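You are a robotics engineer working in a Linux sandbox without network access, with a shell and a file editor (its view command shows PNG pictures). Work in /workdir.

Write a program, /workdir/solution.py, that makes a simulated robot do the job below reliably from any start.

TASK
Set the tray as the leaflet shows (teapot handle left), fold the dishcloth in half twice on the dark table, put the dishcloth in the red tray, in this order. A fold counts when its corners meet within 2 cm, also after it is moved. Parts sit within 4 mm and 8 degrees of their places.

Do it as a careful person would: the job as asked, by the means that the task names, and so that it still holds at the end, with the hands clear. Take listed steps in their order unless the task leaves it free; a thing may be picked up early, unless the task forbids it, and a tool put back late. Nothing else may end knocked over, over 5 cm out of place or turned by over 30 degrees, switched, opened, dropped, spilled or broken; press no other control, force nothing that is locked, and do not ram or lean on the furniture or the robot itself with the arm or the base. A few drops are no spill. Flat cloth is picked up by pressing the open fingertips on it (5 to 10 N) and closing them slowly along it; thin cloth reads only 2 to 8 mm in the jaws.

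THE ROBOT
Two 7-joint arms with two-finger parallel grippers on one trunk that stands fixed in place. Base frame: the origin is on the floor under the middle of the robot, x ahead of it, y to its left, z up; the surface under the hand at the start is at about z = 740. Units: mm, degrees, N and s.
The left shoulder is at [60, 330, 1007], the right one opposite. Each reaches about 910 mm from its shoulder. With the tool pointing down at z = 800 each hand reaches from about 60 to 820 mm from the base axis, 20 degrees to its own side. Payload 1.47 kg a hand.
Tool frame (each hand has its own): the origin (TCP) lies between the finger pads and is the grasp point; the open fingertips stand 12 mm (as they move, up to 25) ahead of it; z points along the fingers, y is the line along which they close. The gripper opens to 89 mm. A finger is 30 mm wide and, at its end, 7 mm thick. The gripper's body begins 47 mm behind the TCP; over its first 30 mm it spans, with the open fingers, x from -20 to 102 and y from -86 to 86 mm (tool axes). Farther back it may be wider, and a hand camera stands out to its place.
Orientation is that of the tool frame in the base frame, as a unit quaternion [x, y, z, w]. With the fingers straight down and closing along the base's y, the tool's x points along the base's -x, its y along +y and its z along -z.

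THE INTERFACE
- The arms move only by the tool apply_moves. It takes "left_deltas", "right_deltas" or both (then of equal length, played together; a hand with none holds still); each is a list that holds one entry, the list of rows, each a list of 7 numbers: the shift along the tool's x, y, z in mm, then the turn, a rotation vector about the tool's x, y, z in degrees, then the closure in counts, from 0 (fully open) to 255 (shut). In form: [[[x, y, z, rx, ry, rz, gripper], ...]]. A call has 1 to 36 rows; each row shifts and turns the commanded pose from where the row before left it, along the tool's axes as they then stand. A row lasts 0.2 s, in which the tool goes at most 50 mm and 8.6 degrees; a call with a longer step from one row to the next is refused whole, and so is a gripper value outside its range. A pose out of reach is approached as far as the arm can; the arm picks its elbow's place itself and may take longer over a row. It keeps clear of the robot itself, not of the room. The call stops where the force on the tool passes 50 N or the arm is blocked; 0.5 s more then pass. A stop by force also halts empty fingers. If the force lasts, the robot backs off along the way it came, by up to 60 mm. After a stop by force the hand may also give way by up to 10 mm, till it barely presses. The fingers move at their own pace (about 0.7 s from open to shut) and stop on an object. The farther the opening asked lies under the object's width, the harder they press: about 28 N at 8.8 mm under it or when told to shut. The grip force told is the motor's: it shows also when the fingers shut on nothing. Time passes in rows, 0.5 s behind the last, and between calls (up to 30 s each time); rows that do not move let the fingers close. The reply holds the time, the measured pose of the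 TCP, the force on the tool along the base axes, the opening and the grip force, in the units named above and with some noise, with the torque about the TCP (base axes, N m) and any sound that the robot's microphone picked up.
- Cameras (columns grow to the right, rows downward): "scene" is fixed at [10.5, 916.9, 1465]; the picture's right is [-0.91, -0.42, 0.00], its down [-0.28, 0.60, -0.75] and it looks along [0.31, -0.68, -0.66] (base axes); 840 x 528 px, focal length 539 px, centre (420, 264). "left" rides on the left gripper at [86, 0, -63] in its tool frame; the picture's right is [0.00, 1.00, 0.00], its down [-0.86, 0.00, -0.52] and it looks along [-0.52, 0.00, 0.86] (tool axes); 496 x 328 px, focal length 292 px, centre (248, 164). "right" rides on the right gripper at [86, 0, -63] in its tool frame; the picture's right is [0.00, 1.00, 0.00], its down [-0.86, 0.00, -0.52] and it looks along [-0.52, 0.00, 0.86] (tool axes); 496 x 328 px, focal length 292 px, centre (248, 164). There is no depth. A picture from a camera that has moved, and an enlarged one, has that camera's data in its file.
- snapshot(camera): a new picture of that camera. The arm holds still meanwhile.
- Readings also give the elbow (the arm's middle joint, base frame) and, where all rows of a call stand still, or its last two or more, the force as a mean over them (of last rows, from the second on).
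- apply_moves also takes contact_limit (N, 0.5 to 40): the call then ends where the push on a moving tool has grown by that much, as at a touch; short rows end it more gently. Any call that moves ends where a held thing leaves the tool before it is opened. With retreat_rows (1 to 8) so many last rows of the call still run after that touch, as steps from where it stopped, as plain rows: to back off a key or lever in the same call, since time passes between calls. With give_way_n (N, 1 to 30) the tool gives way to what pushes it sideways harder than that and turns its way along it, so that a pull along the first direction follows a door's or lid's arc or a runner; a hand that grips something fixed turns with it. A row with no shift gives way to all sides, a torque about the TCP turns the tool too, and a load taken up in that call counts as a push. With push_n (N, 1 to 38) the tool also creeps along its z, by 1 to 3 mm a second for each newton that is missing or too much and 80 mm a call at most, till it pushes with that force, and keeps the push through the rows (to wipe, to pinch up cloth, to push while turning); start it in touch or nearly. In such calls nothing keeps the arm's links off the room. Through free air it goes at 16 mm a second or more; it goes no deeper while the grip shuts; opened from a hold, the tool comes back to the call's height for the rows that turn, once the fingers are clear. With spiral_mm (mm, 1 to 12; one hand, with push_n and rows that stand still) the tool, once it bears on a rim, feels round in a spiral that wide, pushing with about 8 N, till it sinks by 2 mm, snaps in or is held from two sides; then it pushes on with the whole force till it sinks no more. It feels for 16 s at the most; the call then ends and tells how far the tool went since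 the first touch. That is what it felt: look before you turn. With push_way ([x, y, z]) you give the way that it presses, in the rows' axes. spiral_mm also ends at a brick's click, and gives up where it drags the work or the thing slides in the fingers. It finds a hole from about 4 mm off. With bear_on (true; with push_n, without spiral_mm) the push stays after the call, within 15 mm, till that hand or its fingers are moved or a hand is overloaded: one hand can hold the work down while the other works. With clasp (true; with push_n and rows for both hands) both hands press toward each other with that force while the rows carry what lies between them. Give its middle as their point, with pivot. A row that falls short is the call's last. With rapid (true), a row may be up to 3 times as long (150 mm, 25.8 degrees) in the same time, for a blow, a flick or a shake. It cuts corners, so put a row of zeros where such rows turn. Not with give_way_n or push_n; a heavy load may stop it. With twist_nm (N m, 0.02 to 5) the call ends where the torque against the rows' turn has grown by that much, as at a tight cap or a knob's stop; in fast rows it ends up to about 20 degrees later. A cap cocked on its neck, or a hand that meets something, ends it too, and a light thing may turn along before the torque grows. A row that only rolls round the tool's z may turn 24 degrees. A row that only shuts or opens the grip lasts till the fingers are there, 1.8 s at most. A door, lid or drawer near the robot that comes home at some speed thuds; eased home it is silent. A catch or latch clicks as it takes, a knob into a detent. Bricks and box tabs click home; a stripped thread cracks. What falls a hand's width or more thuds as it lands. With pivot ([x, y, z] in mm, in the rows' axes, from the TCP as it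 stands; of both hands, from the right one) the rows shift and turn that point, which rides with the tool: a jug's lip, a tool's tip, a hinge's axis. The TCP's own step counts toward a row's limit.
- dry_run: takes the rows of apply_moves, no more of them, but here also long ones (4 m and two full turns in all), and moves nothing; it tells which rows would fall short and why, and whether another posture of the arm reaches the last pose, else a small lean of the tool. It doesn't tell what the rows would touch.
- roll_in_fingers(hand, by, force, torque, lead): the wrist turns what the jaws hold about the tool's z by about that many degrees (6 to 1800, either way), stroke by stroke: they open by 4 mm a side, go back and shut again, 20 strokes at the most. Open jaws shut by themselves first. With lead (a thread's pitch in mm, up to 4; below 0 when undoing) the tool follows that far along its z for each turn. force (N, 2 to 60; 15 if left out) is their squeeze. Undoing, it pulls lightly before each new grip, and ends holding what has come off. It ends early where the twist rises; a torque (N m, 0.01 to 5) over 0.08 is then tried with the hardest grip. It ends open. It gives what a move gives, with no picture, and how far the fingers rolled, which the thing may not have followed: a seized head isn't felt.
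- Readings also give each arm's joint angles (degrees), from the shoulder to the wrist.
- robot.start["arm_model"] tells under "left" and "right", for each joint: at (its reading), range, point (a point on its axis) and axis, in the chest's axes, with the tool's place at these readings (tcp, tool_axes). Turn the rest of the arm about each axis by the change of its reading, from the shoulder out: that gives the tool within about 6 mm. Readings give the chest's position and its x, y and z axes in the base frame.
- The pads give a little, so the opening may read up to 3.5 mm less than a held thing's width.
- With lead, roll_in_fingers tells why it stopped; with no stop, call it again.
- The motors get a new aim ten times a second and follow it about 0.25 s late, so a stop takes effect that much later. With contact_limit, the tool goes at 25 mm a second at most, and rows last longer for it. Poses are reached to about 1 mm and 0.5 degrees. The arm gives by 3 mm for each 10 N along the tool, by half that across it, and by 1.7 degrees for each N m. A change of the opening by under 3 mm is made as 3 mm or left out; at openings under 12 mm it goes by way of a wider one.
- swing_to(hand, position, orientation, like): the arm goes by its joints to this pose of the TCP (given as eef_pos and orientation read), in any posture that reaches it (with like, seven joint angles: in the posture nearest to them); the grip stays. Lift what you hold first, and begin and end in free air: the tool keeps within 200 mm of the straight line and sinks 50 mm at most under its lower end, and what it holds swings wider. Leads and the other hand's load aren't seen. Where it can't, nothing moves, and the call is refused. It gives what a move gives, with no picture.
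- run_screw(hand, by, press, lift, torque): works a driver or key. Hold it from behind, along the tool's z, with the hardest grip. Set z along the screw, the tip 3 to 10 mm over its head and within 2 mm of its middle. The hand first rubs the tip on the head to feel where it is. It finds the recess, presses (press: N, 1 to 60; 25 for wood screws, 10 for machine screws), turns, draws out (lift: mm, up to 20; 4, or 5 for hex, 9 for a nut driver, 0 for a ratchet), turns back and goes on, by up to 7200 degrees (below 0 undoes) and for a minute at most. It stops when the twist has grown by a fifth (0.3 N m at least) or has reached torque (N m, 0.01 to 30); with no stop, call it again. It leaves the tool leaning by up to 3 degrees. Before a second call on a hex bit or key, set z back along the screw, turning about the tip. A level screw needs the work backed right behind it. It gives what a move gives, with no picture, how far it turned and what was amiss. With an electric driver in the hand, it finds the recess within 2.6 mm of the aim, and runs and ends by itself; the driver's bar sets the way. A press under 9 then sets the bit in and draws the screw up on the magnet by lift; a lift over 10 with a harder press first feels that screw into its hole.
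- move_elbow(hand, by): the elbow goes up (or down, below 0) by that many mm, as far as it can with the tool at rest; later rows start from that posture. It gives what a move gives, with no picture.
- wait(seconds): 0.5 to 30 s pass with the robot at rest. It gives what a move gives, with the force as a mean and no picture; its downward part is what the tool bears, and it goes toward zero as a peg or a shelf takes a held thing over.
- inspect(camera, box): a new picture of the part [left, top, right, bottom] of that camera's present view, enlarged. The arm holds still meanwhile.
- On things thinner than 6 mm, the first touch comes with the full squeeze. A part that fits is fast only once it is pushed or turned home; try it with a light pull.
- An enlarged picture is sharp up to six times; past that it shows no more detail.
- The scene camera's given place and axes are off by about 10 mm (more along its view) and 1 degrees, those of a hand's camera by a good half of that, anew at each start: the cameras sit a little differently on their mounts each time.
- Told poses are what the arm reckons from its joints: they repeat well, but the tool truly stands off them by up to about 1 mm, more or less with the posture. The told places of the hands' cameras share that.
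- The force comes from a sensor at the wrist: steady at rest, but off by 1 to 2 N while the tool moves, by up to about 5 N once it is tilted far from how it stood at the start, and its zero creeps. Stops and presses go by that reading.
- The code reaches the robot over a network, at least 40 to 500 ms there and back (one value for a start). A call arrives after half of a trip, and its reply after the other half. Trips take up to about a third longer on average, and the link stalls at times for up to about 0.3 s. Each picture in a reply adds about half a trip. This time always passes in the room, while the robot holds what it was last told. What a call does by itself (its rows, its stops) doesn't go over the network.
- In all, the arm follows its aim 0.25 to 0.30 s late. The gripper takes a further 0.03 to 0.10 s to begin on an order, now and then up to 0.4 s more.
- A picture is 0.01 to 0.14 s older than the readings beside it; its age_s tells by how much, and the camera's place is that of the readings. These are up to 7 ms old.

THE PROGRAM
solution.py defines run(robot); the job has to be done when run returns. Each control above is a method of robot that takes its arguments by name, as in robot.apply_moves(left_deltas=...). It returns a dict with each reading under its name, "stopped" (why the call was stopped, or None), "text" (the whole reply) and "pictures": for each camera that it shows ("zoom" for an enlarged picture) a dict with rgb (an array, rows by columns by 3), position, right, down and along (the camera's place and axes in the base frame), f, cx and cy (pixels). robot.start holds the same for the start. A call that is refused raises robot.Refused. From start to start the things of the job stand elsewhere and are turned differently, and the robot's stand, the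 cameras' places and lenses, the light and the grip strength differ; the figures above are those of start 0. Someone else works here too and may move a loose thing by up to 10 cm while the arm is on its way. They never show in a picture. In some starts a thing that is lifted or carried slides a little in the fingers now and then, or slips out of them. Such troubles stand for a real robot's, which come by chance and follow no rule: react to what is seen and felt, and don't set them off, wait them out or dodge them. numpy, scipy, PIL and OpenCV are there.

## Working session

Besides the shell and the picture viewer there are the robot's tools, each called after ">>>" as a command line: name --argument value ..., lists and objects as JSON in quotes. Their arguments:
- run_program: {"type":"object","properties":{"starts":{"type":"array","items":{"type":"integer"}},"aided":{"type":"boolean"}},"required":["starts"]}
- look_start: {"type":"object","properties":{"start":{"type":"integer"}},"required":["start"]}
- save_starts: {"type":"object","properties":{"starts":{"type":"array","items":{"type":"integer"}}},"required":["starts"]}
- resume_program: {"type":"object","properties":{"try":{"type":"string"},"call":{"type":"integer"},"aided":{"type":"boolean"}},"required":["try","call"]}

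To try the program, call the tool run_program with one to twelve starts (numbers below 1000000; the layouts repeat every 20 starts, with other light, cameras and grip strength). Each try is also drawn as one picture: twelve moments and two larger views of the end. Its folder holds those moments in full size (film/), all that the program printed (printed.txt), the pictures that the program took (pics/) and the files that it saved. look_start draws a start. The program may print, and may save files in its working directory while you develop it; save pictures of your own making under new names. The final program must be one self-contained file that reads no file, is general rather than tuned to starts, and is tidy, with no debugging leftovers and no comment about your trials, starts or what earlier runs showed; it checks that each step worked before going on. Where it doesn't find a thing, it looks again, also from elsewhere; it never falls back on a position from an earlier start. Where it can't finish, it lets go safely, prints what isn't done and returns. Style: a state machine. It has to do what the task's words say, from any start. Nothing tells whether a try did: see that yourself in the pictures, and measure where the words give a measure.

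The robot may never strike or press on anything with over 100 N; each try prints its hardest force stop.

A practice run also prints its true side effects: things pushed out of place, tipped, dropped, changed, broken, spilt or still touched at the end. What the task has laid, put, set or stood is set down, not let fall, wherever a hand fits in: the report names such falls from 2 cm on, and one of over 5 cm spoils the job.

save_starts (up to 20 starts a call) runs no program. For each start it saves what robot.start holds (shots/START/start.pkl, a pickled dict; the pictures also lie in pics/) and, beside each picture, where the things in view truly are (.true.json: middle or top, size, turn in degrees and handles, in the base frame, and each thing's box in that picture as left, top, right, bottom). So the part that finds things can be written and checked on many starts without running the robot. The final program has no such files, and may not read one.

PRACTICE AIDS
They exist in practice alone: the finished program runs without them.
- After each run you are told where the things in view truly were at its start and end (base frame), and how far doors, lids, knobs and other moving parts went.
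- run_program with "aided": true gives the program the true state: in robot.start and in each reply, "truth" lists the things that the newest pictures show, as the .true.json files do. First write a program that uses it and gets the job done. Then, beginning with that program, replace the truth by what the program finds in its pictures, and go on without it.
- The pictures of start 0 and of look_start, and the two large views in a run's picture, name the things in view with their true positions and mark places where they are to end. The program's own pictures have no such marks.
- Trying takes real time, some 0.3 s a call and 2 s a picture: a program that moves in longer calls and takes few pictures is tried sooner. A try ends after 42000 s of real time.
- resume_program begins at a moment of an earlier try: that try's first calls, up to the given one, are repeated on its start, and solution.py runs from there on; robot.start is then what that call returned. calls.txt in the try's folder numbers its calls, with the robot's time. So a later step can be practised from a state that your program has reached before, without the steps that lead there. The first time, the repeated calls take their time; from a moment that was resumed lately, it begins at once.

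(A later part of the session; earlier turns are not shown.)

```bash
cd /workdir && cat src/a_core.py
```

```text
"""Sets the tea tray, folds the dishcloth twice and lays it in the red tray.

Lengths are in mm and angles in degrees, in the robot's base frame.
"""
from dataclasses import dataclass, replace
from typing import NamedTuple

import cv2
import numpy as np
from scipy.ndimage import gaussian_filter1d, map_coordinates
from scipy.optimize import least_squares
from scipy.sparse.csgraph import connected_components
from scipy.spatial.transform import Rotation

TABLE = 740.0
X, Y, Z = np.eye(3)


class Trouble(Exception):
    """A step did not go as it should."""


# ---------------------------------------------------------------- geometry

def way(angle):
    """The level unit vector at this angle from the base's x axis."""
    a = np.radians(angle)
    return np.stack([np.cos(a), np.sin(a), 0 * a], -1)


def heading(v):
    return float(np.degrees(np.arctan2(v[1], v[0])))


def wrap(angle):
    return (angle + 180) % 360 - 180


def at(p, z):
    return np.array([p[0], p[1], z], float)


def apart(p, q):
    """The level distance between two points."""
    return float(np.hypot(p[0] - q[0], p[1] - q[1]))


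def turned(points, angle):
    return Rotation.from_euler('z', angle, degrees=True).apply(points)


@dataclass(frozen=True)
class Pose:
    """A pose of the tool. With all angles zero it points down, its camera toward the robot."""
    p: np.ndarray
    yaw: float
    pitch: float = 0.0
    roll: float = 0.0

    DOWN = np.diag([-1.0, 1.0, -1.0])

    @classmethod
    def read(cls, position, quaternion):
        turn = Rotation.from_matrix(Rotation.from_quat(quaternion).as_matrix() @ cls.DOWN)
        return cls(np.array(position, float), *turn.as_euler('ZYX', degrees=True))

    @property
    def axes(self):
        return Rotation.from_euler('ZYX', [self.yaw, self.pitch, self.roll], degrees=True).as_matrix() @ self.DOWN

    def shifted(self, by):
        return replace(self, p=self.p + by)

    def raised_to(self, z):
        return replace(self, p=at(self.p, z))

    def to_base(self, points):
        return np.asarray(points) @ self.axes.T + self.p


# ---------------------------------------------------------------- the hand

CAMERA_PLACE = np.array([86.0, 0.0, -63.0])
CAMERA_AIM = np.array([-0.385, 0.0, 0.923])     # toward the middle of what the fingers leave in sight
OPEN = 89.0


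def fingertip(width):
    """How far the fingertips stand ahead of the TCP at this opening."""
    return float(np.interp(width, [0, 8, 19, 37, 54, 72, 89], [24.8, 25.5, 25.7, 24.8, 22.7, 18.7, 12.7]))


def tips_at(point, width, yaw, pitch=0.0, roll=0.0):
    """The pose that brings the middle of the fingertips to this point."""
    pose = Pose(np.asarray(point, float), yaw, pitch, roll)
    return pose.shifted(-pose.axes[:, 2] * fingertip(width))


def camera_at(target, distance, yaw, pitch, roll=0.0):
    """The pose from which the hand camera looks at the target."""
    pose = Pose(np.asarray(target, float), yaw, pitch, roll)
    return pose.shifted(-pose.axes @ (CAMERA_PLACE + CAMERA_AIM * distance))


def finger_points(width):
    """Points on the outside of the finger on the tool's +y side."""
    return np.array([(x, width / 2 + y, fingertip(width) - back)
                     for back, thick in ((0, 8), (18, 17), (38, 30), (55, 40))
                     for x in (-15, 0, 15) for y in (0, thick)], float)


def hand_points(width):
    """Points on the outside of fingers, gripper body, camera and wrist, in the tool frame."""
    finger = finger_points(width)
    body = [(x, y, z) for z in (-47, -90) for x in np.linspace(-30, 102, 5) for y in np.linspace(-86, 86, 7)
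            if abs(y) < 60 or x < 40]
    wrist = [65 * way(a) + z * Z for a in range(0, 360, 45) for z in (-130, -190, -250)]
    return np.vstack([finger, finger * [1, -1, 1], body, wrist])


class Step(NamedTuple):
    """One leg of a move: the pose and the opening to reach (None keeps them), in so many rows at least."""
    pose: Pose = None
    width: float = None
    rows: int = 1


class Arm:
    """One arm: its readings, its reach and the correction of its camera's mount."""

    def __init__(self, rig, name, shoulder, rest, rest_joints):
        self.rig, self.name = rig, name
        self.shoulder, self.rest, self.rest_joints = np.array(shoulder, float), rest, rest_joints
        self.asked = OPEN
        self.mount = np.zeros(6)

    def reading(self, key):
        return self.rig.reply[f'{self.name}_{key}']

    @property
    def pose(self):
        return Pose.read(self.reading('eef_pos'), self.reading('orientation'))

    @property
    def width(self):
        return self.reading('gripper_width')

    def polar(self, pose):
        """Bearing and distance of the wrist from the shoulder, and the hand's turn against the bearing."""
        wrist = pose.p - 247 * pose.axes[:, 2] - self.shoulder
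        return heading(wrist), float(np.hypot(*wrist[:2])), (pose.yaw - heading(wrist)) % 360

    def reaches(self, pose):
        _, radius, turn = self.polar(pose)
        rise = pose.p[2] - 247 * pose.axes[2, 2] - self.shoulder[2]
        return radius > 170 and 232 < np.hypot(radius, rise) < 685 and 30 <= turn <= 330

    def between(self, start, end, share):
        """The pose part way along a straight move; the wrist never turns through its stop."""
        (a, _, turn_a), (b, _, turn_b) = self.polar(start), self.polar(end)
        return Pose(start.p + (end.p - start.p) * share, start.yaw + (b + turn_b - a - turn_a) * share,
                    start.pitch + (end.pitch - start.pitch) * share, start.roll + (end.roll - start.roll) * share)

    def route(self, start, end, legs=6):
        """Poses from start to end that keep the wrist away from the shoulder's axis."""
        poses = [self.between(start, end, k / legs) for k in range(1, legs)]
        least = min(245, self.polar(start)[1], self.polar(end)[1])
        return [q.shifted(way(self.polar(q)[0]) * max(0, least - self.polar(q)[1])) for q in poses] + [end]

    def move(self, *steps, **options):
        return self.rig.move({self: steps}, **options)

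    def settle(self, pose):
        """Takes out what is left of the error at the end of a move."""
        for _ in range(2):
            if np.linalg.norm(self.pose.p - pose.p) > 0.5:
                self.move(pose, hold=1)

    def vantage(self, target, distance, yaw):
        """The pose in reach from which the camera looks most squarely down on the target."""
        leans = sorted(((p, r) for p in range(-24, 25, 8) for r in range(-32, 33, 8)), key=lambda v: np.hypot(*v))
        for turn in (0, 30, -30, 60, -60):
            for pitch, roll in leans:
                pose = camera_at(target, distance, yaw + turn, 23 + pitch, roll)
                if self.reaches(pose):
                    return pose
        return None

    def go_to_rest(self):
        """Swings the empty hand, from free air, into the rest posture."""
        robot = self.rig.robot
        try:
            self.rig.reply = robot.swing_to(hand=self.name, position=self.rest.p.tolist(), like=self.rest_joints,
                                            orientation=Rotation.from_matrix(self.rest.axes).as_quat().tolist())
        except robot.Refused:
            self.move(*self.route(self.pose, self.rest))

    def look(self):
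        reply = self.rig.robot.snapshot(camera=self.name)
        return View(reply['pictures'][self.name], self)


class Rig:
    """Both arms, and the moves that they make."""

    def __init__(self, robot):
        self.robot, self.reply = robot, robot.start
        self.left = Arm(self, 'left', (60, 330, 1007), Pose(np.array([420.0, 420, 1020]), 180),
                        [-14, -21, 0, 129, 0, 72, -14])
        self.right = Arm(self, 'right', (60, -330, 1007), Pose(np.array([400.0, -520, 1020]), 150),
                         [-29, -17, 0, 126, 0, 71, 1])

    def move(self, paths, pace=45.0, hold=0, **options):
        """Runs the arms' steps side by side, pace mm a row. Returns why the move stopped, if it did."""
        paths = {arm: [s if isinstance(s, Step) else Step(s) for s in steps] for arm, steps in paths.items()}
        poses = {arm: arm.pose for arm in paths}
        rows = {arm: [] for arm in paths}
        for steps in zip(*paths.values()):
            count = max(self._rows_needed(arm, poses[arm], step, pace) for arm, step in zip(paths, steps))
            for arm, step in zip(paths, steps):
                rows[arm] += self._rows(arm, poses[arm], step, count)
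                poses[arm] = step.pose or poses[arm]
                arm.asked = arm.asked if step.width is None else step.width
        for arm in paths:
            rows[arm] += self._rows(arm, poses[arm], Step(), hold)
        for first in range(0, len(rows[arm]), 36):
            self.reply = self.robot.apply_moves(
                **{f'{arm.name}_deltas': [rows[arm][first:first + 36]] for arm in paths}, **options)
            if self.reply['stopped']:
                return self.reply['stopped']
        if 'push_n' not in options and any(np.linalg.norm(arm.pose.p - poses[arm].p) > 12 for arm in paths):
            return 'the move fell short'
        return None

    @staticmethod
    def _rows_needed(arm, start, step, pace):
        end = arm.between(start, step.pose or start, 1)
        turn = np.hypot(end.yaw - start.yaw, abs(end.pitch - start.pitch) + abs(end.roll - start.roll))
        return int(max(step.rows, np.ceil(np.linalg.norm(end.p - start.p) / pace), np.ceil(turn / 8)))

    @staticmethod
    def _rows(arm, start, step, count):
        rows, last = [], start
        for k in range(1, count + 1):
            pose = arm.between(start, step.pose or start, k / count)
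            width = arm.asked if step.width is None else arm.asked + (step.width - arm.asked) * k / count
            turn = Rotation.from_matrix(last.axes.T @ pose.axes).as_rotvec(degrees=True)
            closure = float(np.clip((OPEN - width) * 255 / OPEN, 0, 255))
            rows.append([*((pose.p - last.p) @ last.axes).tolist(), *turn.tolist(), closure])
            last = pose
        return rows


# ---------------------------------------------------------------- pictures

class View:
    """A picture of a hand camera, with the means to measure in it."""

    def __init__(self, picture, arm):
        self.arm, self.pose, self.width = arm, arm.pose, arm.width
        self.rgb = np.asarray(picture['rgb'], np.float32)
        self.told_place = np.array(picture['position'], float)
        self.told_axes = np.array([picture['right'], picture['down'], picture['along']], float)
        self.f, self.centre = picture['f'], np.array([picture['cx'] - 0.5, picture['cy'] - 0.5])
        self.clear = np.ones(self.rgb.shape[:2], np.uint8)
        for side in (1, -1):
            finger = self.project(self.pose.to_base(finger_points(self.width) * [1, side, 1]))
            cv2.fillConvexPoly(self.clear, cv2.convexHull(finger.astype(np.int32)), 0)
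        self.clear = cv2.erode(self.clear, np.ones((9, 9), np.uint8))

    def camera(self, mount=None):
        mount = self.arm.mount if mount is None else mount
        return (self.told_place + mount[:3] @ self.told_axes,
                Rotation.from_rotvec(mount[3:], degrees=True).as_matrix().T @ self.told_axes)

    def project(self, points):
        place, axes = self.camera()
        q = (np.asarray(points) - place) @ axes.T
        return q[..., :2] / np.maximum(q[..., 2:], 1) * self.f + self.centre

    def onto(self, pixels, z, mount=None):
        """Where the rays of these pixels meet the level z."""
        place, axes = self.camera(mount)
        rays = (np.asarray(pixels) - self.centre) / self.f @ axes[:2] + axes[2]
        return place + rays * ((z - place[2]) / rays[..., 2])[..., None]

    def colours(self, points):
        """The colours seen at a grid of points, and which of the points are in sight."""
        pixels = self.project(points).astype(np.float32)
        return (cv2.remap(self.rgb, pixels, None, cv2.INTER_LINEAR, borderMode=cv2.BORDER_REPLICATE),
                cv2.remap(self.clear, pixels, None, cv2.INTER_NEAREST) > 0)


class Plan:
    """A view redrawn from above, true to scale at the level of its centre. Rows run along x, columns along y."""

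    def __init__(self, view, centre, half, scale=1.0):
        self.origin, self.scale = np.asarray(centre, float) - [half, half, 0], scale
        count = int(2 * half / scale) + 1
        self.rgb, self.seen = view.colours(self.place(np.indices((count, count)).transpose(1, 2, 0)))

    def place(self, cells):
        return self.origin + np.asarray(cells) @ np.eye(2, 3) * self.scale

    def cell(self, points):
        return np.rint((np.asarray(points) - self.origin)[..., :2] / self.scale).astype(int)

    def blur(self, image, size):
        return cv2.GaussianBlur(np.asarray(image, np.float32), (0, 0), size / self.scale)

    def disc(self, radius):
        size = 2 * int(radius / self.scale) + 1
        return cv2.getStructuringElement(cv2.MORPH_ELLIPSE, (size, size))

    def peaks(self, image, least, spacing):
        """The cells where the image has a peak higher than least."""
        return np.argwhere((image >= cv2.dilate(image, self.disc(spacing))) & (image > least))


def calibrate(arm, sightings):
    """Fits the camera's mount so that all views agree. A sighting is (view, ids, pixels, heights) of some marks."""
    ids = np.concatenate([s[1] for s in sightings])
    count = np.maximum(np.bincount(ids), 1)

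    def misfit(mount):
        spots = np.vstack([view.onto(pixels, z, mount) for view, _, pixels, z in sightings])
        return np.concatenate([spots[:, k] - (np.bincount(ids, spots[:, k]) / count)[ids] for k in (0, 1)]
                              + [mount[:3] * 0.04, mount[3:] * 0.35])

    fit = least_squares(misfit, arm.mount, loss='soft_l1', f_scale=0.4)
    arm.mount = fit.x
    return float(np.median(np.abs(fit.fun)))
```

```bash
cd /workdir && cat src/b_things.py src/c_sight.py
```

```text
# ---------------------------------------------------------------- the tea things

RED, GREEN, BLUE = np.eye(3)


class Rim(NamedTuple):
    """A level circle that the cameras measure."""
    height: float       # above the foot
    edges: tuple        # radius of each edge, and +1 or -1 as it gets lighter or darker outward
    tone: np.ndarray    # the colour in which the edges show
    face: float         # a radius at which the thing's own colour shows


@dataclass(frozen=True, eq=False)
class Kind:
    """The shape of a round part. Heights count from its foot."""
    name: str
    colour: str
    width: float        # across the place where it is gripped
    grip: float         # height of the fingertips in that grip
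    rim: Rim
    hull: tuple         # upright cylinders (x, y, radius, top) that enclose it

    @property
    def top(self):
        return max(c[3] for c in self.hull)


TEAPOT = Kind('teapot', 'red', 68.6, 56.5, Rim(64, ((27.4, 1),), RED, 31), (
    (0, 0, 46, 44), (0, 0, 40, 52), (0, 0, 34.3, 64),
    (55, 0, 10, 51), (70, 0, 11, 57), (85, 0, 13, 64), (0, -50, 9, 50), (0, -63, 8, 61)))
STRAINER = Kind('strainer', 'white', 59, 30, Rim(36, ((23.9, 1), (29.5, -1)), BLUE, 27), ((0, 0, 29.5, 36),))
TEAPOT_LID = Kind('teapot lid', 'red', 18, 17, Rim(9.5, ((29.5, -1),), RED, 22), ((0, 0, 29.5, 12), (0, 0, 9, 32)))
CADDY = Kind('caddy', 'green', 50.5, 48, Rim(70, ((20.0, 1),), BLUE, 10), ((0, 0, 25.5, 70),))
CADDY_LID = Kind('caddy lid', 'green', 52, 5, Rim(20, ((25.5, -1),), GREEN - RED, 15), ((0, 0, 26, 20),))
CUP = Kind('cup', 'white', 48.5, 32, Rim(50, ((21.3, 1), (24.5, -1)), BLUE, 23), ((0, 0, 24.5, 50),))
TEA_SET = {TEAPOT: 1, STRAINER: 1, TEAPOT_LID: 1, CADDY: 1, CADDY_LID: 1, CUP: 4}

TRAY_HALF = np.array([87.0, 135.0])
TRAY_FLOOR, RING_TOP = TABLE + 8, TABLE + 12.4
RINGS = np.array([(34, 20, 34.2), (40, -88.2, 28.7),                    # x, y and radius on the tray
                  (-52.3, 96, 23.7), (-52.3, 32, 23.7), (-52.3, -32, 23.7), (-52.3, -96, 23.7)])


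@dataclass(eq=False)
class Part:
    """A part where it stands; turn is the heading of the teapot's handle."""
    kind: Kind
    foot: np.ndarray
    turn: float = 0.0
    placed: bool = False

    def hull(self):
        hull = np.array(self.kind.hull, float)
        centres = turned(hull[:, :3] * [1, 1, 0], self.turn) + self.foot
        return np.c_[centres[:, :2], hull[:, 2], hull[:, 3] + self.foot[2]]

    def underside(self):
        """Points that bound the part from below while it is carried."""
        return np.array([at(c, self.foot[2]) + c[2] * way(a) for c in self.hull() for a in range(0, 360, 45)])


@dataclass
class Tray:
    centre: np.ndarray
    turn: float = 0.0

    def ring(self, index, z=RING_TOP):
        return at(self.centre + turned(at(RINGS[index], 0), self.turn), z)

    def hull(self):
        spots = [(x, y, 0) for x in np.linspace(-79, 79, 10) for y in np.linspace(-127, 127, 15)]
        return np.array([(x, y, 10, TABLE + 16) for x, y, _ in turned(spots, self.turn) + self.centre])


def clearance(points, hulls):
    """The least gap between the points and the upright cylinders."""
    beside = np.linalg.norm(points[:, None, :2] - hulls[:, :2], axis=2) - hulls[:, 2]
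    return float(np.maximum(beside, points[:, None, 2] - hulls[:, 3]).min())


def opening_for(kind):
    return min(kind.width + 16, 84)


def hand_gap(pose, width, hulls):
    """The room round a hand at this pose; the fingers may come nearer to things than the rest."""
    points = pose.to_base(hand_points(width))
    fingers = 2 * len(finger_points(width))
    return min(clearance(points[:fingers], hulls), clearance(points[fingers:], hulls) / 2,
               (points[fingers:, 2].min() - TABLE) / 2)


def grasp_pose(part, yaw, pitch):
    return tips_at(part.foot + Z * part.kind.grip, part.kind.width, yaw, pitch)


def plan_grasp(arm, part, goal, hulls):
    """Chooses the hand's pitch, and its yaws for taking the part and for setting it down as the goal."""
    def merit(thing, yaw, pitch, width):
        pose = grasp_pose(thing, yaw, pitch)
        if not (arm.reaches(pose) and arm.reaches(pose.shifted(Z * 90))):
            return -1e3
        return min(hand_gap(pose, width, hulls), 14) - abs(arm.polar(pose)[2] - 180) / 100

    if part.kind is TEAPOT:
        offsets = [side + skew for side in (90, 270) for skew in range(-30, 31, 15)]
        takes, puts = np.add(offsets, part.turn), np.add(offsets, goal.turn)
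    else:
        takes = puts = np.arange(0, 360, 10.0)
    best = None
    for pitch in (0, 10, -10, 20, -20, 30):
        take = np.array([merit(part, yaw, pitch, opening_for(part.kind)) for yaw in takes])
        put = np.array([merit(goal, yaw, pitch, part.kind.width + 8) for yaw in puts])
        score = np.minimum.outer(take, put) + np.add.outer(take, put) / 4 - abs(pitch) / 3
        if part.kind is TEAPOT:
            score = np.where(np.eye(len(takes)), score, -1e4)
        i, j = np.unravel_index(score.argmax(), score.shape)
        if best is None or score[i, j] > best[0]:
            best = score[i, j], min(take[i], put[j]), takes[i], puts[j], pitch
        if best[0] > 18 - (abs(pitch) + 10) / 3:
            break
    if best[1] < -3:
        raise Trouble(f'there is no room or reach to move the {part.kind.name}')
    return best[2:]


def travel(arm, goal, hulls, load=None, width=None):
    """Goes up, across and down to the goal, as low as the things on the way allow."""
    start = arm.pose
    points = hand_points(max(arm.width, width or 0))
    if load is not None:
        points = np.vstack([points, (load.underside() - start.p) @ start.axes])
    for height in np.arange(min(start.p[2], goal.p[2]), TABLE + 340, 15).tolist() + [TABLE + 340]:
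        ends = [q.raised_to(max(height, q.p[2])) for q in (start, goal)]
        if all(clearance(q.to_base(points), hulls) > 18 for q in arm.route(*ends, 18)[:-1]):
            break
    stop = arm.move(ends[0], *[Step(q, width) for q in arm.route(*ends)], goal, pace=40, hold=1)
    if stop:
        raise Trouble(f'the way was not free ({stop})')


def look_at(arm, target, distance, yaw, hulls):
    """A picture of the target from above, or None where the arm has no such pose."""
    pose = arm.vantage(target, distance, yaw)
    if pose is None or clearance(pose.to_base(hand_points(OPEN)), hulls) < 20:
        return None
    travel(arm, pose, hulls)
    return arm.look()


# ---------------------------------------------------------------- finding outlines

def shade(rgb, tone):
    return np.log(rgb + 12) @ tone


class Slopes:
    """The ways in which a tone rises across a plan, whatever the contrast."""

    def __init__(self, plan, tone, faint=0.02):
        self.plan = plan
        slopes = np.array(np.gradient(plan.blur(shade(plan.rgb, tone), 0.8 * plan.scale), plan.scale), np.float32)
        self.ways = slopes / np.sqrt((slopes ** 2).sum(0) + faint ** 2) * plan.seen

    def match(self, points, rises):
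        """For each cell, how well the tone rises along these ways at these offsets from it: 1 at best."""
        cells = np.rint(points[:, :2] / self.plan.scale).astype(int)
        half = abs(cells).max()
        total = 0
        for ways, rise in zip(self.ways, rises.T):
            kernel = np.zeros((2 * half + 1,) * 2, np.float32)
            np.add.at(kernel, tuple((cells + half).T), rise / len(points))
            total = total + cv2.filter2D(ways, -1, kernel, borderType=cv2.BORDER_CONSTANT)
        return total

    def best(self, points, rises, turns):
        """The score, place and turn with which an outline fits best."""
        fits = []
        for turn in turns:
            score = self.match(turned(points, turn), turned(rises, turn))
            fits.append((score.max(), self.plan.place(np.unravel_index(score.argmax(), score.shape)), turn))
        return max(fits, key=lambda fit: fit[0])


def rectangle(half):
    """Points round a rectangle, and the ways into it."""
    sides = [(sign * half[k] * axis + np.arange(3 - half[1 - k], half[1 - k], 3)[:, None] * other, -sign * axis)
             for k, (axis, other) in enumerate(((X, Y), (Y, X))) for sign in (1, -1)]
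    return np.vstack([p for p, _ in sides]), np.vstack([np.tile(n, (len(p), 1)) for p, n in sides])


def circles(rim, count=72):
    """For points round a rim's edges: the radius, the way outward, and the sign of the edge."""
    radius, sign = np.repeat(np.array(rim.edges), count, axis=0).T
    return radius, np.tile(way(np.arange(count) * 360 / count), (len(rim.edges), 1)), sign


def trace(view, points, rises, tone, reach):
    """Seeks an edge near each point, along the way in which the tone rises. Returns its pixels and steepness."""
    pixel = float(np.linalg.norm(points.mean(0) - view.told_place)) / view.f
    steps = np.arange(-reach - 2 * pixel, reach + 2 * pixel, pixel / 5)
    rgb, seen = view.colours(points[:, None] + rises[:, None] * steps[:, None])
    slope = gaussian_filter1d((rgb / (rgb.mean(1, keepdims=True) + 12)) @ tone, 3, axis=1, order=1) * 5
    peaks = (slope >= np.roll(slope, 1, 1)) & (slope >= np.roll(slope, -1, 1)) & (abs(steps) <= reach)
    best = (slope * peaks * (1 - 0.5 * (steps / reach) ** 2)).argmax(1)
    steepness = np.where(seen.all(1), (slope * peaks)[np.arange(len(points)), best], np.nan)
    return view.project(points + rises * steps[best, None]), steepness


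class Fit(NamedTuple):
    """A measured rim: the foot below it, its axis, and the shares of it that were in sight and that fitted."""
    foot: np.ndarray
    axis: np.ndarray
    seen: float
    support: float


def fit_rim(view, rim, foot, reach=4.0, loose=False):
    """Measures a rim near the given foot. A loose thing may also have sunk or tilted."""
    radius, outward, sign = circles(rim)
    place, _ = view.camera()
    start = foot + Z * rim.height
    pixel = float(np.linalg.norm(start - place)) / view.f
    stiffness = np.array([0, 0, 0.05, 0.1, 0.1] if loose else [0, 0, 1e3, 1e3, 1e3])

    def frame(state):
        return start + state[:3], Rotation.from_rotvec([*state[3:], 0], degrees=True)

    def offsets(state, pixels, radii):
        centre, tilt = frame(state)
        rays, axis = view.onto(pixels, TABLE) - place, tilt.apply(Z)
        return np.linalg.norm(place + rays * ((centre - place) @ axis / (rays @ axis))[:, None] - centre, axis=1) - radii

    state = np.zeros(5)
    for band in (reach, reach / 2, 2 * pixel, 2 * pixel):
        centre, tilt = frame(state)
        pixels, steep = trace(view, centre + tilt.apply(outward * radius[:, None]), tilt.apply(outward * sign[:, None]),
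                              rim.tone, max(band, 2 * pixel))
        good = np.nan_to_num(steep) > 0.025
        if good.sum() < 15:
            return Fit(foot, Z, 0.0, 0.0)
        state = least_squares(lambda v: np.r_[offsets(v, pixels[good], radius[good]), v * stiffness], state,
                              loss='cauchy', f_scale=max(band / 4, pixel / 2), x_scale='jac').x
    centre, tilt = frame(state)
    fitted = (abs(offsets(state, pixels[good], radius[good])) < max(1.2 * pixel, 0.7)).sum()
    return Fit(centre - tilt.apply(Z) * rim.height, tilt.apply(Z), np.isfinite(steep).mean(), fitted / np.isfinite(steep).sum())


# ---------------------------------------------------------------- seeing the tea things

def colour_of(view, centre, radius):
    rgb, _ = view.colours((centre + radius * way(np.arange(0, 360, 10)))[None])
    red, green, blue = np.median(rgb[0], axis=0) + 4
    if green > 1.1 * red and green > 1.05 * blue:
        return 'green'
    return 'red' if red > 1.25 * green else 'white' if blue > 0.72 * red else 'brown'


def handle_heading(view, foot):
    """Where the teapot's handle points: the turn at which handle and spout stand out red from their sides."""
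    angles = np.arange(360.0)
    score = 0
    for offset, weight, stations in ((0, 1.0, [(r, 37 + 0.3 * (r - 42), 9.5) for r in range(54, 89, 4)]),
                                     (-90, 0.5, [(r, 57 - 1.1 * (68 - r), 7.5) for r in range(54, 66, 3)])):
        for radius, height, half in stations:
            aside = np.array([-half - 3, -half + 3, half - 3, half + 3])
            rgb, seen = view.colours(foot + Z * height + (radius * way(angles + offset))[:, None]
                                     + aside[:, None] * way(angles + offset + 90)[:, None])
            red = np.where(seen, shade(rgb, RED - GREEN), np.nan)
            steps = np.tanh(np.array([red[:, 1] - red[:, 0], red[:, 2] - red[:, 3]]) / 0.2)
            score = score + weight * np.nansum(steps, axis=0)
    score = gaussian_filter1d(score, 2.5, mode='wrap')
    return float(wrap(angles[score.argmax()])), float(score.max())


class Sighting(NamedTuple):
    part: Part
    score: float


def find_parts(view, kind, near, half):
    """The parts of this kind that stand within half of near, whose height is that of their feet. The best is first."""
    plan = Plan(view, near + Z * kind.rim.height, half + 35, 1.5)
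    radius, outward, sign = circles(kind.rim)
    score = Slopes(plan, kind.rim.tone).match(outward * radius[:, None], outward * sign[:, None])
    found = []
    for cell in sorted(plan.peaks(score, 0.35, 15), key=lambda c: -score[tuple(c)])[:12]:
        fit = fit_rim(view, kind.rim, at(plan.place(cell), near[2]), 2.5)
        if (fit.seen > 0.6 and fit.support > 0.6 and apart(fit.foot, near) < half
                and colour_of(view, fit.foot + Z * kind.rim.height, kind.rim.face) == kind.colour):
            turn = handle_heading(view, fit.foot)[0] if kind is TEAPOT else 0.0
            found.append(Sighting(Part(kind, fit.foot, turn), fit.support * fit.seen ** 0.5))
    return sorted(found, key=lambda sighting: -sighting.score)


def ring_rim(index):
    radius = RINGS[index, 2]
    return Rim(0, ((radius - 1.7, 1), (radius + 1.7, -1)), (RED + GREEN) / 2, radius)


def see_rings(view, tray, reach):
    """The centres of the tray's rings that show clearly, by their index."""
    fits = {k: fit_rim(view, ring_rim(k), tray.ring(k), reach) for k in range(len(RINGS))}
    return {k: fit.foot for k, fit in fits.items() if fit.seen > 0.8 and fit.support > 0.55}


def tray_through(rings, tray):
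    """The tray that has its rings nearest to these centres."""
    def misfit(v):
        return np.concatenate([(Tray(at(v, TABLE), v[2]).ring(k) - centre)[:2] for k, centre in rings])

    x, y, turn = least_squares(misfit, [*tray.centre[:2], tray.turn], loss='soft_l1', f_scale=0.5).x
    return Tray(at([x, y], TABLE), turn)


def find_tray(view, near):
    """The bamboo tray as this view shows it, or None."""
    slopes = Slopes(Plan(view, at(near, TABLE + 16), 420, 3.0), GREEN - BLUE)
    score, centre, turn = slopes.best(*rectangle(TRAY_HALF), range(-90, 90, 3))
    if score < 0.4:
        return None
    slopes = Slopes(Plan(view, at(centre, RING_TOP), 190, 1.0), ring_rim(0).tone)
    edges = [circles(ring_rim(k)) for k in range(len(RINGS))]
    points = np.vstack([at(ring, 0) + out * radius[:, None] for ring, (radius, out, _) in zip(RINGS, edges)])
    rises = np.vstack([out * sign[:, None] for _, out, sign in edges])
    _, centre, turn = slopes.best(points, rises, [wrap(turn + end + k) for end in (0, 180) for k in range(-2, 3)])
    return Tray(at(centre, TABLE), turn)


def find_leaflet(view, tray):
    """Cylinders that enclose the leaflet on its stand, found by its foot beyond the tray; or None."""
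    foot = np.arange(-208, 209, 3)[:, None] * Y
    slopes = Slopes(Plan(view, at(tray.centre + 200 * X, TABLE + 2), 400, 3.0), BLUE, faint=0.04)
    slopes.ways[:, :slopes.plan.cell(tray.centre + 50 * X)[0]] = 0
    score, centre, turn = slopes.best(foot, np.tile(X, (len(foot), 1)), np.arange(-30, 31, 1.5))
    if score < 0.55:
        return None
    grid = np.array([(x, y, 0) for x in np.linspace(6, 196, 11) for y in np.linspace(-212, 212, 21)])
    return np.c_[(turned(grid, turn) + centre)[:, :2], np.full(len(grid), 14), TABLE + np.minimum(grid[:, 0] + 16, 196) * 1.4]
```

```bash
cd /workdir && cat src/d_cloth.py dev/f1.py dev/devtools.py dev/mk.sh dev/mkr.sh
```

```text
# ---------------------------------------------------------------- seeing the cloth

def blueness(plan):
    rgb = plan.blur(plan.rgb, 0.8) + 8
    return np.log(rgb[..., 2] / rgb[..., 0])


def blue_squares(plan):
    """The dark squares of the check pattern: the largest group of blue spots at the pattern's pitch."""
    blue = blueness(plan)
    spots = plan.blur(blue, 2.5) - plan.blur(blue, 7)
    inside = cv2.erode(plan.seen.astype(np.uint8), plan.disc(8), borderValue=0) > 0
    cells = plan.peaks(np.where(inside & (plan.blur(blue, 2.5) > 0.2), spots, 0), 0.12, 9)
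    if len(cells) < 6:
        return np.zeros((0, 3))
    gaps = np.linalg.norm(cells[:, None] - cells, axis=2) * plan.scale
    linked = (abs(gaps - 30) < 6).astype(int)
    linked *= ((linked @ linked * (abs(gaps - 42) < 7)) >= 2).any(1)
    groups = connected_components(linked * linked.T, directed=False)[1]
    cells = cells[groups == np.bincount(groups).argmax()]
    i, j = cells.T
    steps = [(spots[i + a, j + b] - spots[i - a, j - b])
             / (4 * spots[i, j] - 2 * spots[i + a, j + b] - 2 * spots[i - a, j - b]) for a, b in ((1, 0), (0, 1))]
    return plan.place(cells + np.clip(np.transpose(steps), -0.5, 0.5))


class Sheet:
    """The cloth's outline, with the rectangle round it: x and y are that rectangle's axes."""

    def __init__(self, edge, squares, whole):
        self.edge, self.squares, self.whole = edge, squares, whole
        centre, _, angle = cv2.minAreaRect(edge[:, :2].astype(np.float32))
        self.centre, self.turn = at(centre, edge[0, 2]), (angle + 45) % 90 - 45
        self.x, self.y = way(self.turn), way(self.turn + 90)
        self.size = np.array([np.ptp(edge @ self.x), np.ptp(edge @ self.y)])

    def ends(self, point, axis):
        """Where the line through the point along the axis leaves the cloth, behind and ahead."""
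        along, aside = (self.edge - point) @ axis, (self.edge - point) @ np.cross(Z, axis)
        along = along[abs(aside) < abs(aside).min() + 10]
        middle = (along.min() + along.max()) / 2
        return point + axis * np.median(along[along <= middle]), point + axis * np.median(along[along >= middle])

    def middle(self, point, axis):
        return np.mean(self.ends(point, axis), axis=0)


def find_sheet(view, near, z=TABLE + 1.5):
    """The cloth as this view shows it, or None."""
    plan = Plan(view, at(near, z), 330)
    squares = blue_squares(plan)
    if len(squares) < 6:
        return None
    checked = np.zeros(plan.seen.shape, np.uint8)
    cv2.fillConvexPoly(checked, cv2.convexHull(plan.cell(squares)[:, ::-1].astype(np.int32)), 1)
    blue, light = blueness(plan), plan.rgb.mean(2)
    white, bright = np.percentile(blue[checked > 0], 15), np.median(light[checked > 0])
    around = cv2.dilate(checked, plan.disc(70)) & plan.seen
    ground = np.median(blue[(around > 0) & (blue < white - 0.15)])
    mask = around & (blue > white - min((white - ground) / 2, 0.35)) & (light > 0.3 * bright)
    mask = cv2.morphologyEx(mask, cv2.MORPH_OPEN, plan.disc(3))
    labels = cv2.connectedComponents(mask, connectivity=4)[1]
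    mask = (labels == np.bincount(labels[(checked & mask) > 0]).argmax()).astype(np.uint8)
    contour = max(cv2.findContours(mask, cv2.RETR_EXTERNAL, cv2.CHAIN_APPROX_NONE)[0], key=len)[:, 0, ::-1]
    hidden = cv2.dilate(1 - around, plan.disc(3))[tuple(contour.T)] > 0
    return Sheet(plan.place(contour), squares, hidden.mean() < 0.02)


def calibrate_on_cloth(arm, views, sheets):
    """Fits the camera's mount to the pattern's squares, seen in several views of the whole cloth."""
    marks = sheets[0].squares - sheets[0].centre
    sightings = []
    for view, sheet in zip(views, sheets):
        gaps = np.linalg.norm((sheet.squares - sheet.centre)[:, None] - marks, axis=2)
        good = gaps.min(1) < 11
        sightings.append((view, gaps.argmin(1)[good], view.project(sheet.squares[good]), sheet.centre[2]))
    return calibrate(arm, sightings)


# ---------------------------------------------------------------- handling the cloth

class Hold(NamedTuple):
    """Where and how a hand holds the cloth; p is the spot under the fingertips."""
    p: np.ndarray
    yaw: float
    pitch: float = 0.0

    def pose(self, height, width=0.0, shift=0.0, roll=0.0):
        """The pose with the lowest edge of the fingertips this high over the table."""
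        point = at(self.p + shift, TABLE + height + 15 * abs(np.sin(np.radians(self.pitch))))
        return tips_at(point, width, self.yaw, self.pitch, roll)


def pinch(rig, holds, opening, thickness, unload_at=None):
    """Gathers the cloth into a ridge under each hand, shuts on it and lifts it a little.

    Squeezing the ridge while the fingers bear on the table draws in the top layer alone; so with several
    layers they bear only till the opening is unload_at.
    """
    def each(steps):
        return {arm: steps(arm, hold) for arm, hold in holds.items()}

    stop = (rig.move(each(lambda a, h: [Step(h.pose(85, opening), opening), h.pose(40, opening)]), hold=2)
            or rig.move(each(lambda a, h: [h.pose(thickness + 3, opening)]), pace=8, hold=1))
    if stop:
        raise Trouble(f'the fingers did not get down to the cloth ({stop})')
    rig.move(each(lambda a, h: [Step(rows=3)]), push_n=7, bear_on=True)
    last = unload_at or 14
    widths = np.linspace(opening, last, int((opening - last) / 6) + 2)[1:]
    rig.move(each(lambda a, h: [Step(a.pose.shifted(a.pose.axes[:, 2] * (fingertip(opening) - fingertip(w))), w)
                                for w in widths] + [Step(width=unload_at or 0)]),
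             hold=0 if unload_at else 2, push_n=7, bear_on=True)
    if unload_at:
        rig.move(each(lambda a, h: [Step(a.pose.shifted(Z * 5), rows=2)]))
        rig.move(each(lambda a, h: [Step(width=0)]), hold=1)
    rig.move(each(lambda a, h: [h.pose(35)]), pace=15, hold=1)


def lay(rig, holds, toward, length, height, lean=None):
    """Lifts the cloth till it hangs, and draws it out on the table so that the hands end at the holds."""
    run = 1.15 * length + 25
    lean = lean or {}

    def roll(arm, hold):
        return -lean.get(arm, 0) * float(way(hold.yaw + 90) @ toward)

    return (rig.move({arm: [arm.pose.raised_to(hold.pose(length + 15).p[2]), hold.pose(length + 15, 0, -toward * run)]
                      for arm, hold in holds.items()}, pace=25, hold=4)
            or rig.move({arm: [hold.pose(length - 15, 0, -toward * (run - 40)), hold.pose(height, roll=roll(arm, hold))]
                         for arm, hold in holds.items()}, pace=18, hold=1))


def let_go(rig, arms, toward, push=25):
    """Opens the fingers a little and tips the ridge over as they leave."""
    rig.move({arm: [Step(width=25), Step(rows=2), arm.pose.shifted(toward * push + Z * 12),
                    arm.pose.shifted(toward * (push + 5) + Z * 80)] for arm in arms}, pace=15)
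KINDS={'clay teapot':TEAPOT,'tea strainer':STRAINER,'teapot lid':TEAPOT_LID,'green tea caddy':CADDY,'caddy lid':CADDY_LID,'tasting cup':CUP}
def tpart(t):
    k=KINDS[t['name']]; f=at(t['centre'],t['foot_top_z'][0])
    return Part(k,f+turned([12.8,26.7,0],t['yaw']),t['yaw']-90) if k is TEAPOT else Part(k,f)
def run(robot):
    try: job(robot)
    finally: dump()
def job(robot):
    rig=Rig(robot); L=rig.left
    rig.right.go_to_rest(); L.go_to_rest()
    T={}
    def see(label):
        L.look(label)
        for t in rig.truth: T[(t['name'],tuple(np.round(np.array(t.get('centre',t.get('top')))/1)))]=t
    def view(P,d,yaw,pitch,label):
        L.move(*L.route(L.pose,camera_at(P,d,yaw,pitch)),hold=1); see(label)
    view([460,230,740],520,180,28,'over')
    tray=Tray(at([t for t in T.values() if t['name']=='bamboo tea tray'][0]['centre'],0)); c=at(tray.centre,745)
    view(c+[110,0,0],480,180,40,'far')
    view(c+[-30,230,0],430,180,28,'left')
    view(c+[-140,-90,0],400,180,20,'near')
    view(c+[0,50,0],300,270,20,'tray'); view(c+[0,0,0],230,180,10,'tray'); view(c+[-20,-40,0],300,80,20,'tray')
    parts=[tpart(t) for t in T.values() if t['name'] in KINDS]; log(len(parts),'parts')
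    fixed=[tray.hull()]
    for t in T.values():
        if 'leaflet' in t['name']:
            g=np.array([(x,y,0) for x in np.linspace(-90,90,10) for y in np.linspace(-200,200,17)]); P=turned(g,t['yaw']+90)+t['centre']
            fixed.append(np.c_[P[:,:2],np.full(len(P),14),740+(g[:,0]+106)*1.37])
    def hulls(*but): return np.vstack(fixed+[p.hull() for p in parts if p not in but])
    pot=lambda z: tray.ring(0,TRAY_FLOOR+z)
    plan=[(TEAPOT,pot(0)),(STRAINER,pot(30)),(TEAPOT_LID,pot(59)),(CADDY,tray.ring(1,TRAY_FLOOR)),(CADDY_LID,tray.ring(1,TRAY_FLOOR+53))]+[(CUP,tray.ring(i,TRAY_FLOOR)) for i in (5,4,3,2)]
    for kind,foot in plan:
        part=min([p for p in parts if p.kind is kind and not p.placed],key=lambda p:apart(p.foot,foot)); goal=Part(kind,foot,90)
        others=hulls(part,*[p for p in parts if p.placed and apart(p.foot,foot)<10])
        a,b,pitch=plan_grasp(L,part,goal,others); w=opening_for(kind)
        g=grasp_pose(part,a,pitch); e=grasp_pose(goal,b,pitch)
        log('==',kind.name,rig.reply['time_s'],a,b,pitch,'gaps',hand_gap(g,w,others),hand_gap(e,kind.width+8,others))
        travel(L,g.shifted(Z*(kind.top-kind.grip+70)),hulls(),width=w); L.look('hover '+kind.name)
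        for t in rig.truth:
            if KINDS.get(t['name']) is kind and apart(tpart(t).foot,part.foot)<120 and apart(tpart(t).foot,tray.centre)>100 and (kind is not CUP or min(apart(tpart(t).foot,p.foot) for p in parts if p is not part)>10):
                q=tpart(t)
                if apart(q.foot,part.foot)>3: log('MOVED',q.foot-part.foot)
                part.foot,part.turn=q.foot,q.turn; g=grasp_pose(part,a,pitch)
        L.move(g.shifted(Z*(kind.top-kind.grip+15)),hold=1); e0=L.pose.p-g.shifted(Z*(kind.top-kind.grip+15)).p; L.settle(g.shifted(Z*(kind.top-kind.grip+15))); L.look('pre '+kind.name)
        s=L.move(g,pace=5,contact_limit=6); log(' err',e0,L.pose.p-g.p,s and s[:60])
        L.move(Step(width=kind.width-7,rows=2),hold=2); log(' w',L.width,L.reading('finger_force'),L.reading('force'))
        L.move(g.shifted(Z*20),pace=10,hold=2); L.look('lifted '+kind.name); log(' w',L.width,L.reading('force'))
        part.foot=part.foot+Z*20
        up={STRAINER:55,TEAPOT_LID:35,CADDY_LID:45}.get(kind,35)
        travel(L,e.shifted(Z*up),hulls(part),load=part); L.look('carry '+kind.name)
        low={STRAINER:38,TEAPOT_LID:12,CADDY_LID:21}.get(kind,11)
        L.move(e.shifted(Z*low),hold=1); e0=L.pose.p-e.shifted(Z*low).p; L.settle(e.shifted(Z*low)); e1=L.pose.p-e.shifted(Z*low).p; L.look('low '+kind.name)
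        s=L.move(e.shifted(-Z*5),pace=2.5,contact_limit=5); log(' put',e0,e1,L.pose.p-e.p,L.reading('force'),'w',L.width,s and s[:60])
        if kind is CADDY_LID:
            L.move(Step(rows=12),push_n=15); log(' pushed',L.pose.p-e.p,L.reading('force'))
        L.move(Step(width=kind.width+8),hold=2); L.move(L.pose.shifted(Z*(kind.top-kind.grip+60)),pace=20,hold=1); L.look('after '+kind.name)
        part.foot,part.turn,part.placed=foot,90,True
        for t in rig.truth:
            if KINDS.get(t['name']) is kind and apart(tpart(t).foot,foot)<30: log(' true',tpart(t).foot-foot,t['yaw'],t['tilt'],np.round(L.reading('joint angles')).astype(int).tolist())
    view(c+[0,0,0],300,180,25,'end')


import pickle
META=[]
def log(*a):
    with open('log.txt','a') as f: print(*[np.round(x,1).tolist() if isinstance(x,(np.ndarray,float,np.floating)) else x for x in a],file=f)
TRUTH={}
_look=Arm.look
def look(self,label=''):
    r=self.rig.robot.snapshot(camera=self.name); p=dict(r['pictures'][self.name]); v=View(p,self)
    p['rgb']=cv2.imencode('.png',np.asarray(p['rgb'],np.uint8))[1]
    import inspect as I
    META.append(dict(label=label or I.stack()[1].function,pic=p,truth=r.get('truth'),pose=(self.reading('eef_pos'),self.reading('orientation')),width=self.width,arm=self.name,mount=self.mount.copy(),t=r.get('time_s')))
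    self.rig.truth=r.get('truth')
    return v
Arm.look=look
def dump(): pickle.dump(META,open('meta.pkl','wb'))
_move=Rig.move
def move(self,paths,*a,**k):
    s=_move(self,paths,*a,**k)
    if s and ('contact_limit' not in k or 'short' in s): log('STOP',self.reply['time_s'],s[:120],[(m.name,m.pose.p.round().tolist(),np.round(m.reading('joint angles')).tolist()) for m in paths],[l[:150] for l in self.reply['text'].split('\n') if 'reach' in l])
    for l in self.reply['text'].split('\n'):
        if 'sound' in l.lower() or 'thud' in l or 'click' in l: log('SOUND',self.reply['time_s'],l[:100])
    return s
Rig.move=move
cd /workdir; cat src/a_core.py src/b_things.py src/d_cloth.py dev/devtools.py dev/keys.py dev/fc.py dev/${1:-f5}.py dev/pars.py dev/f3.py > solution.py; python3 -c "import solution"
cd /workdir; cat src/a_core.py src/b_things.py src/d_cloth.py dev/devtools.py dev/keys.py dev/fc.py dev/$1.py > solution.py; python3 -c "import solution"
```

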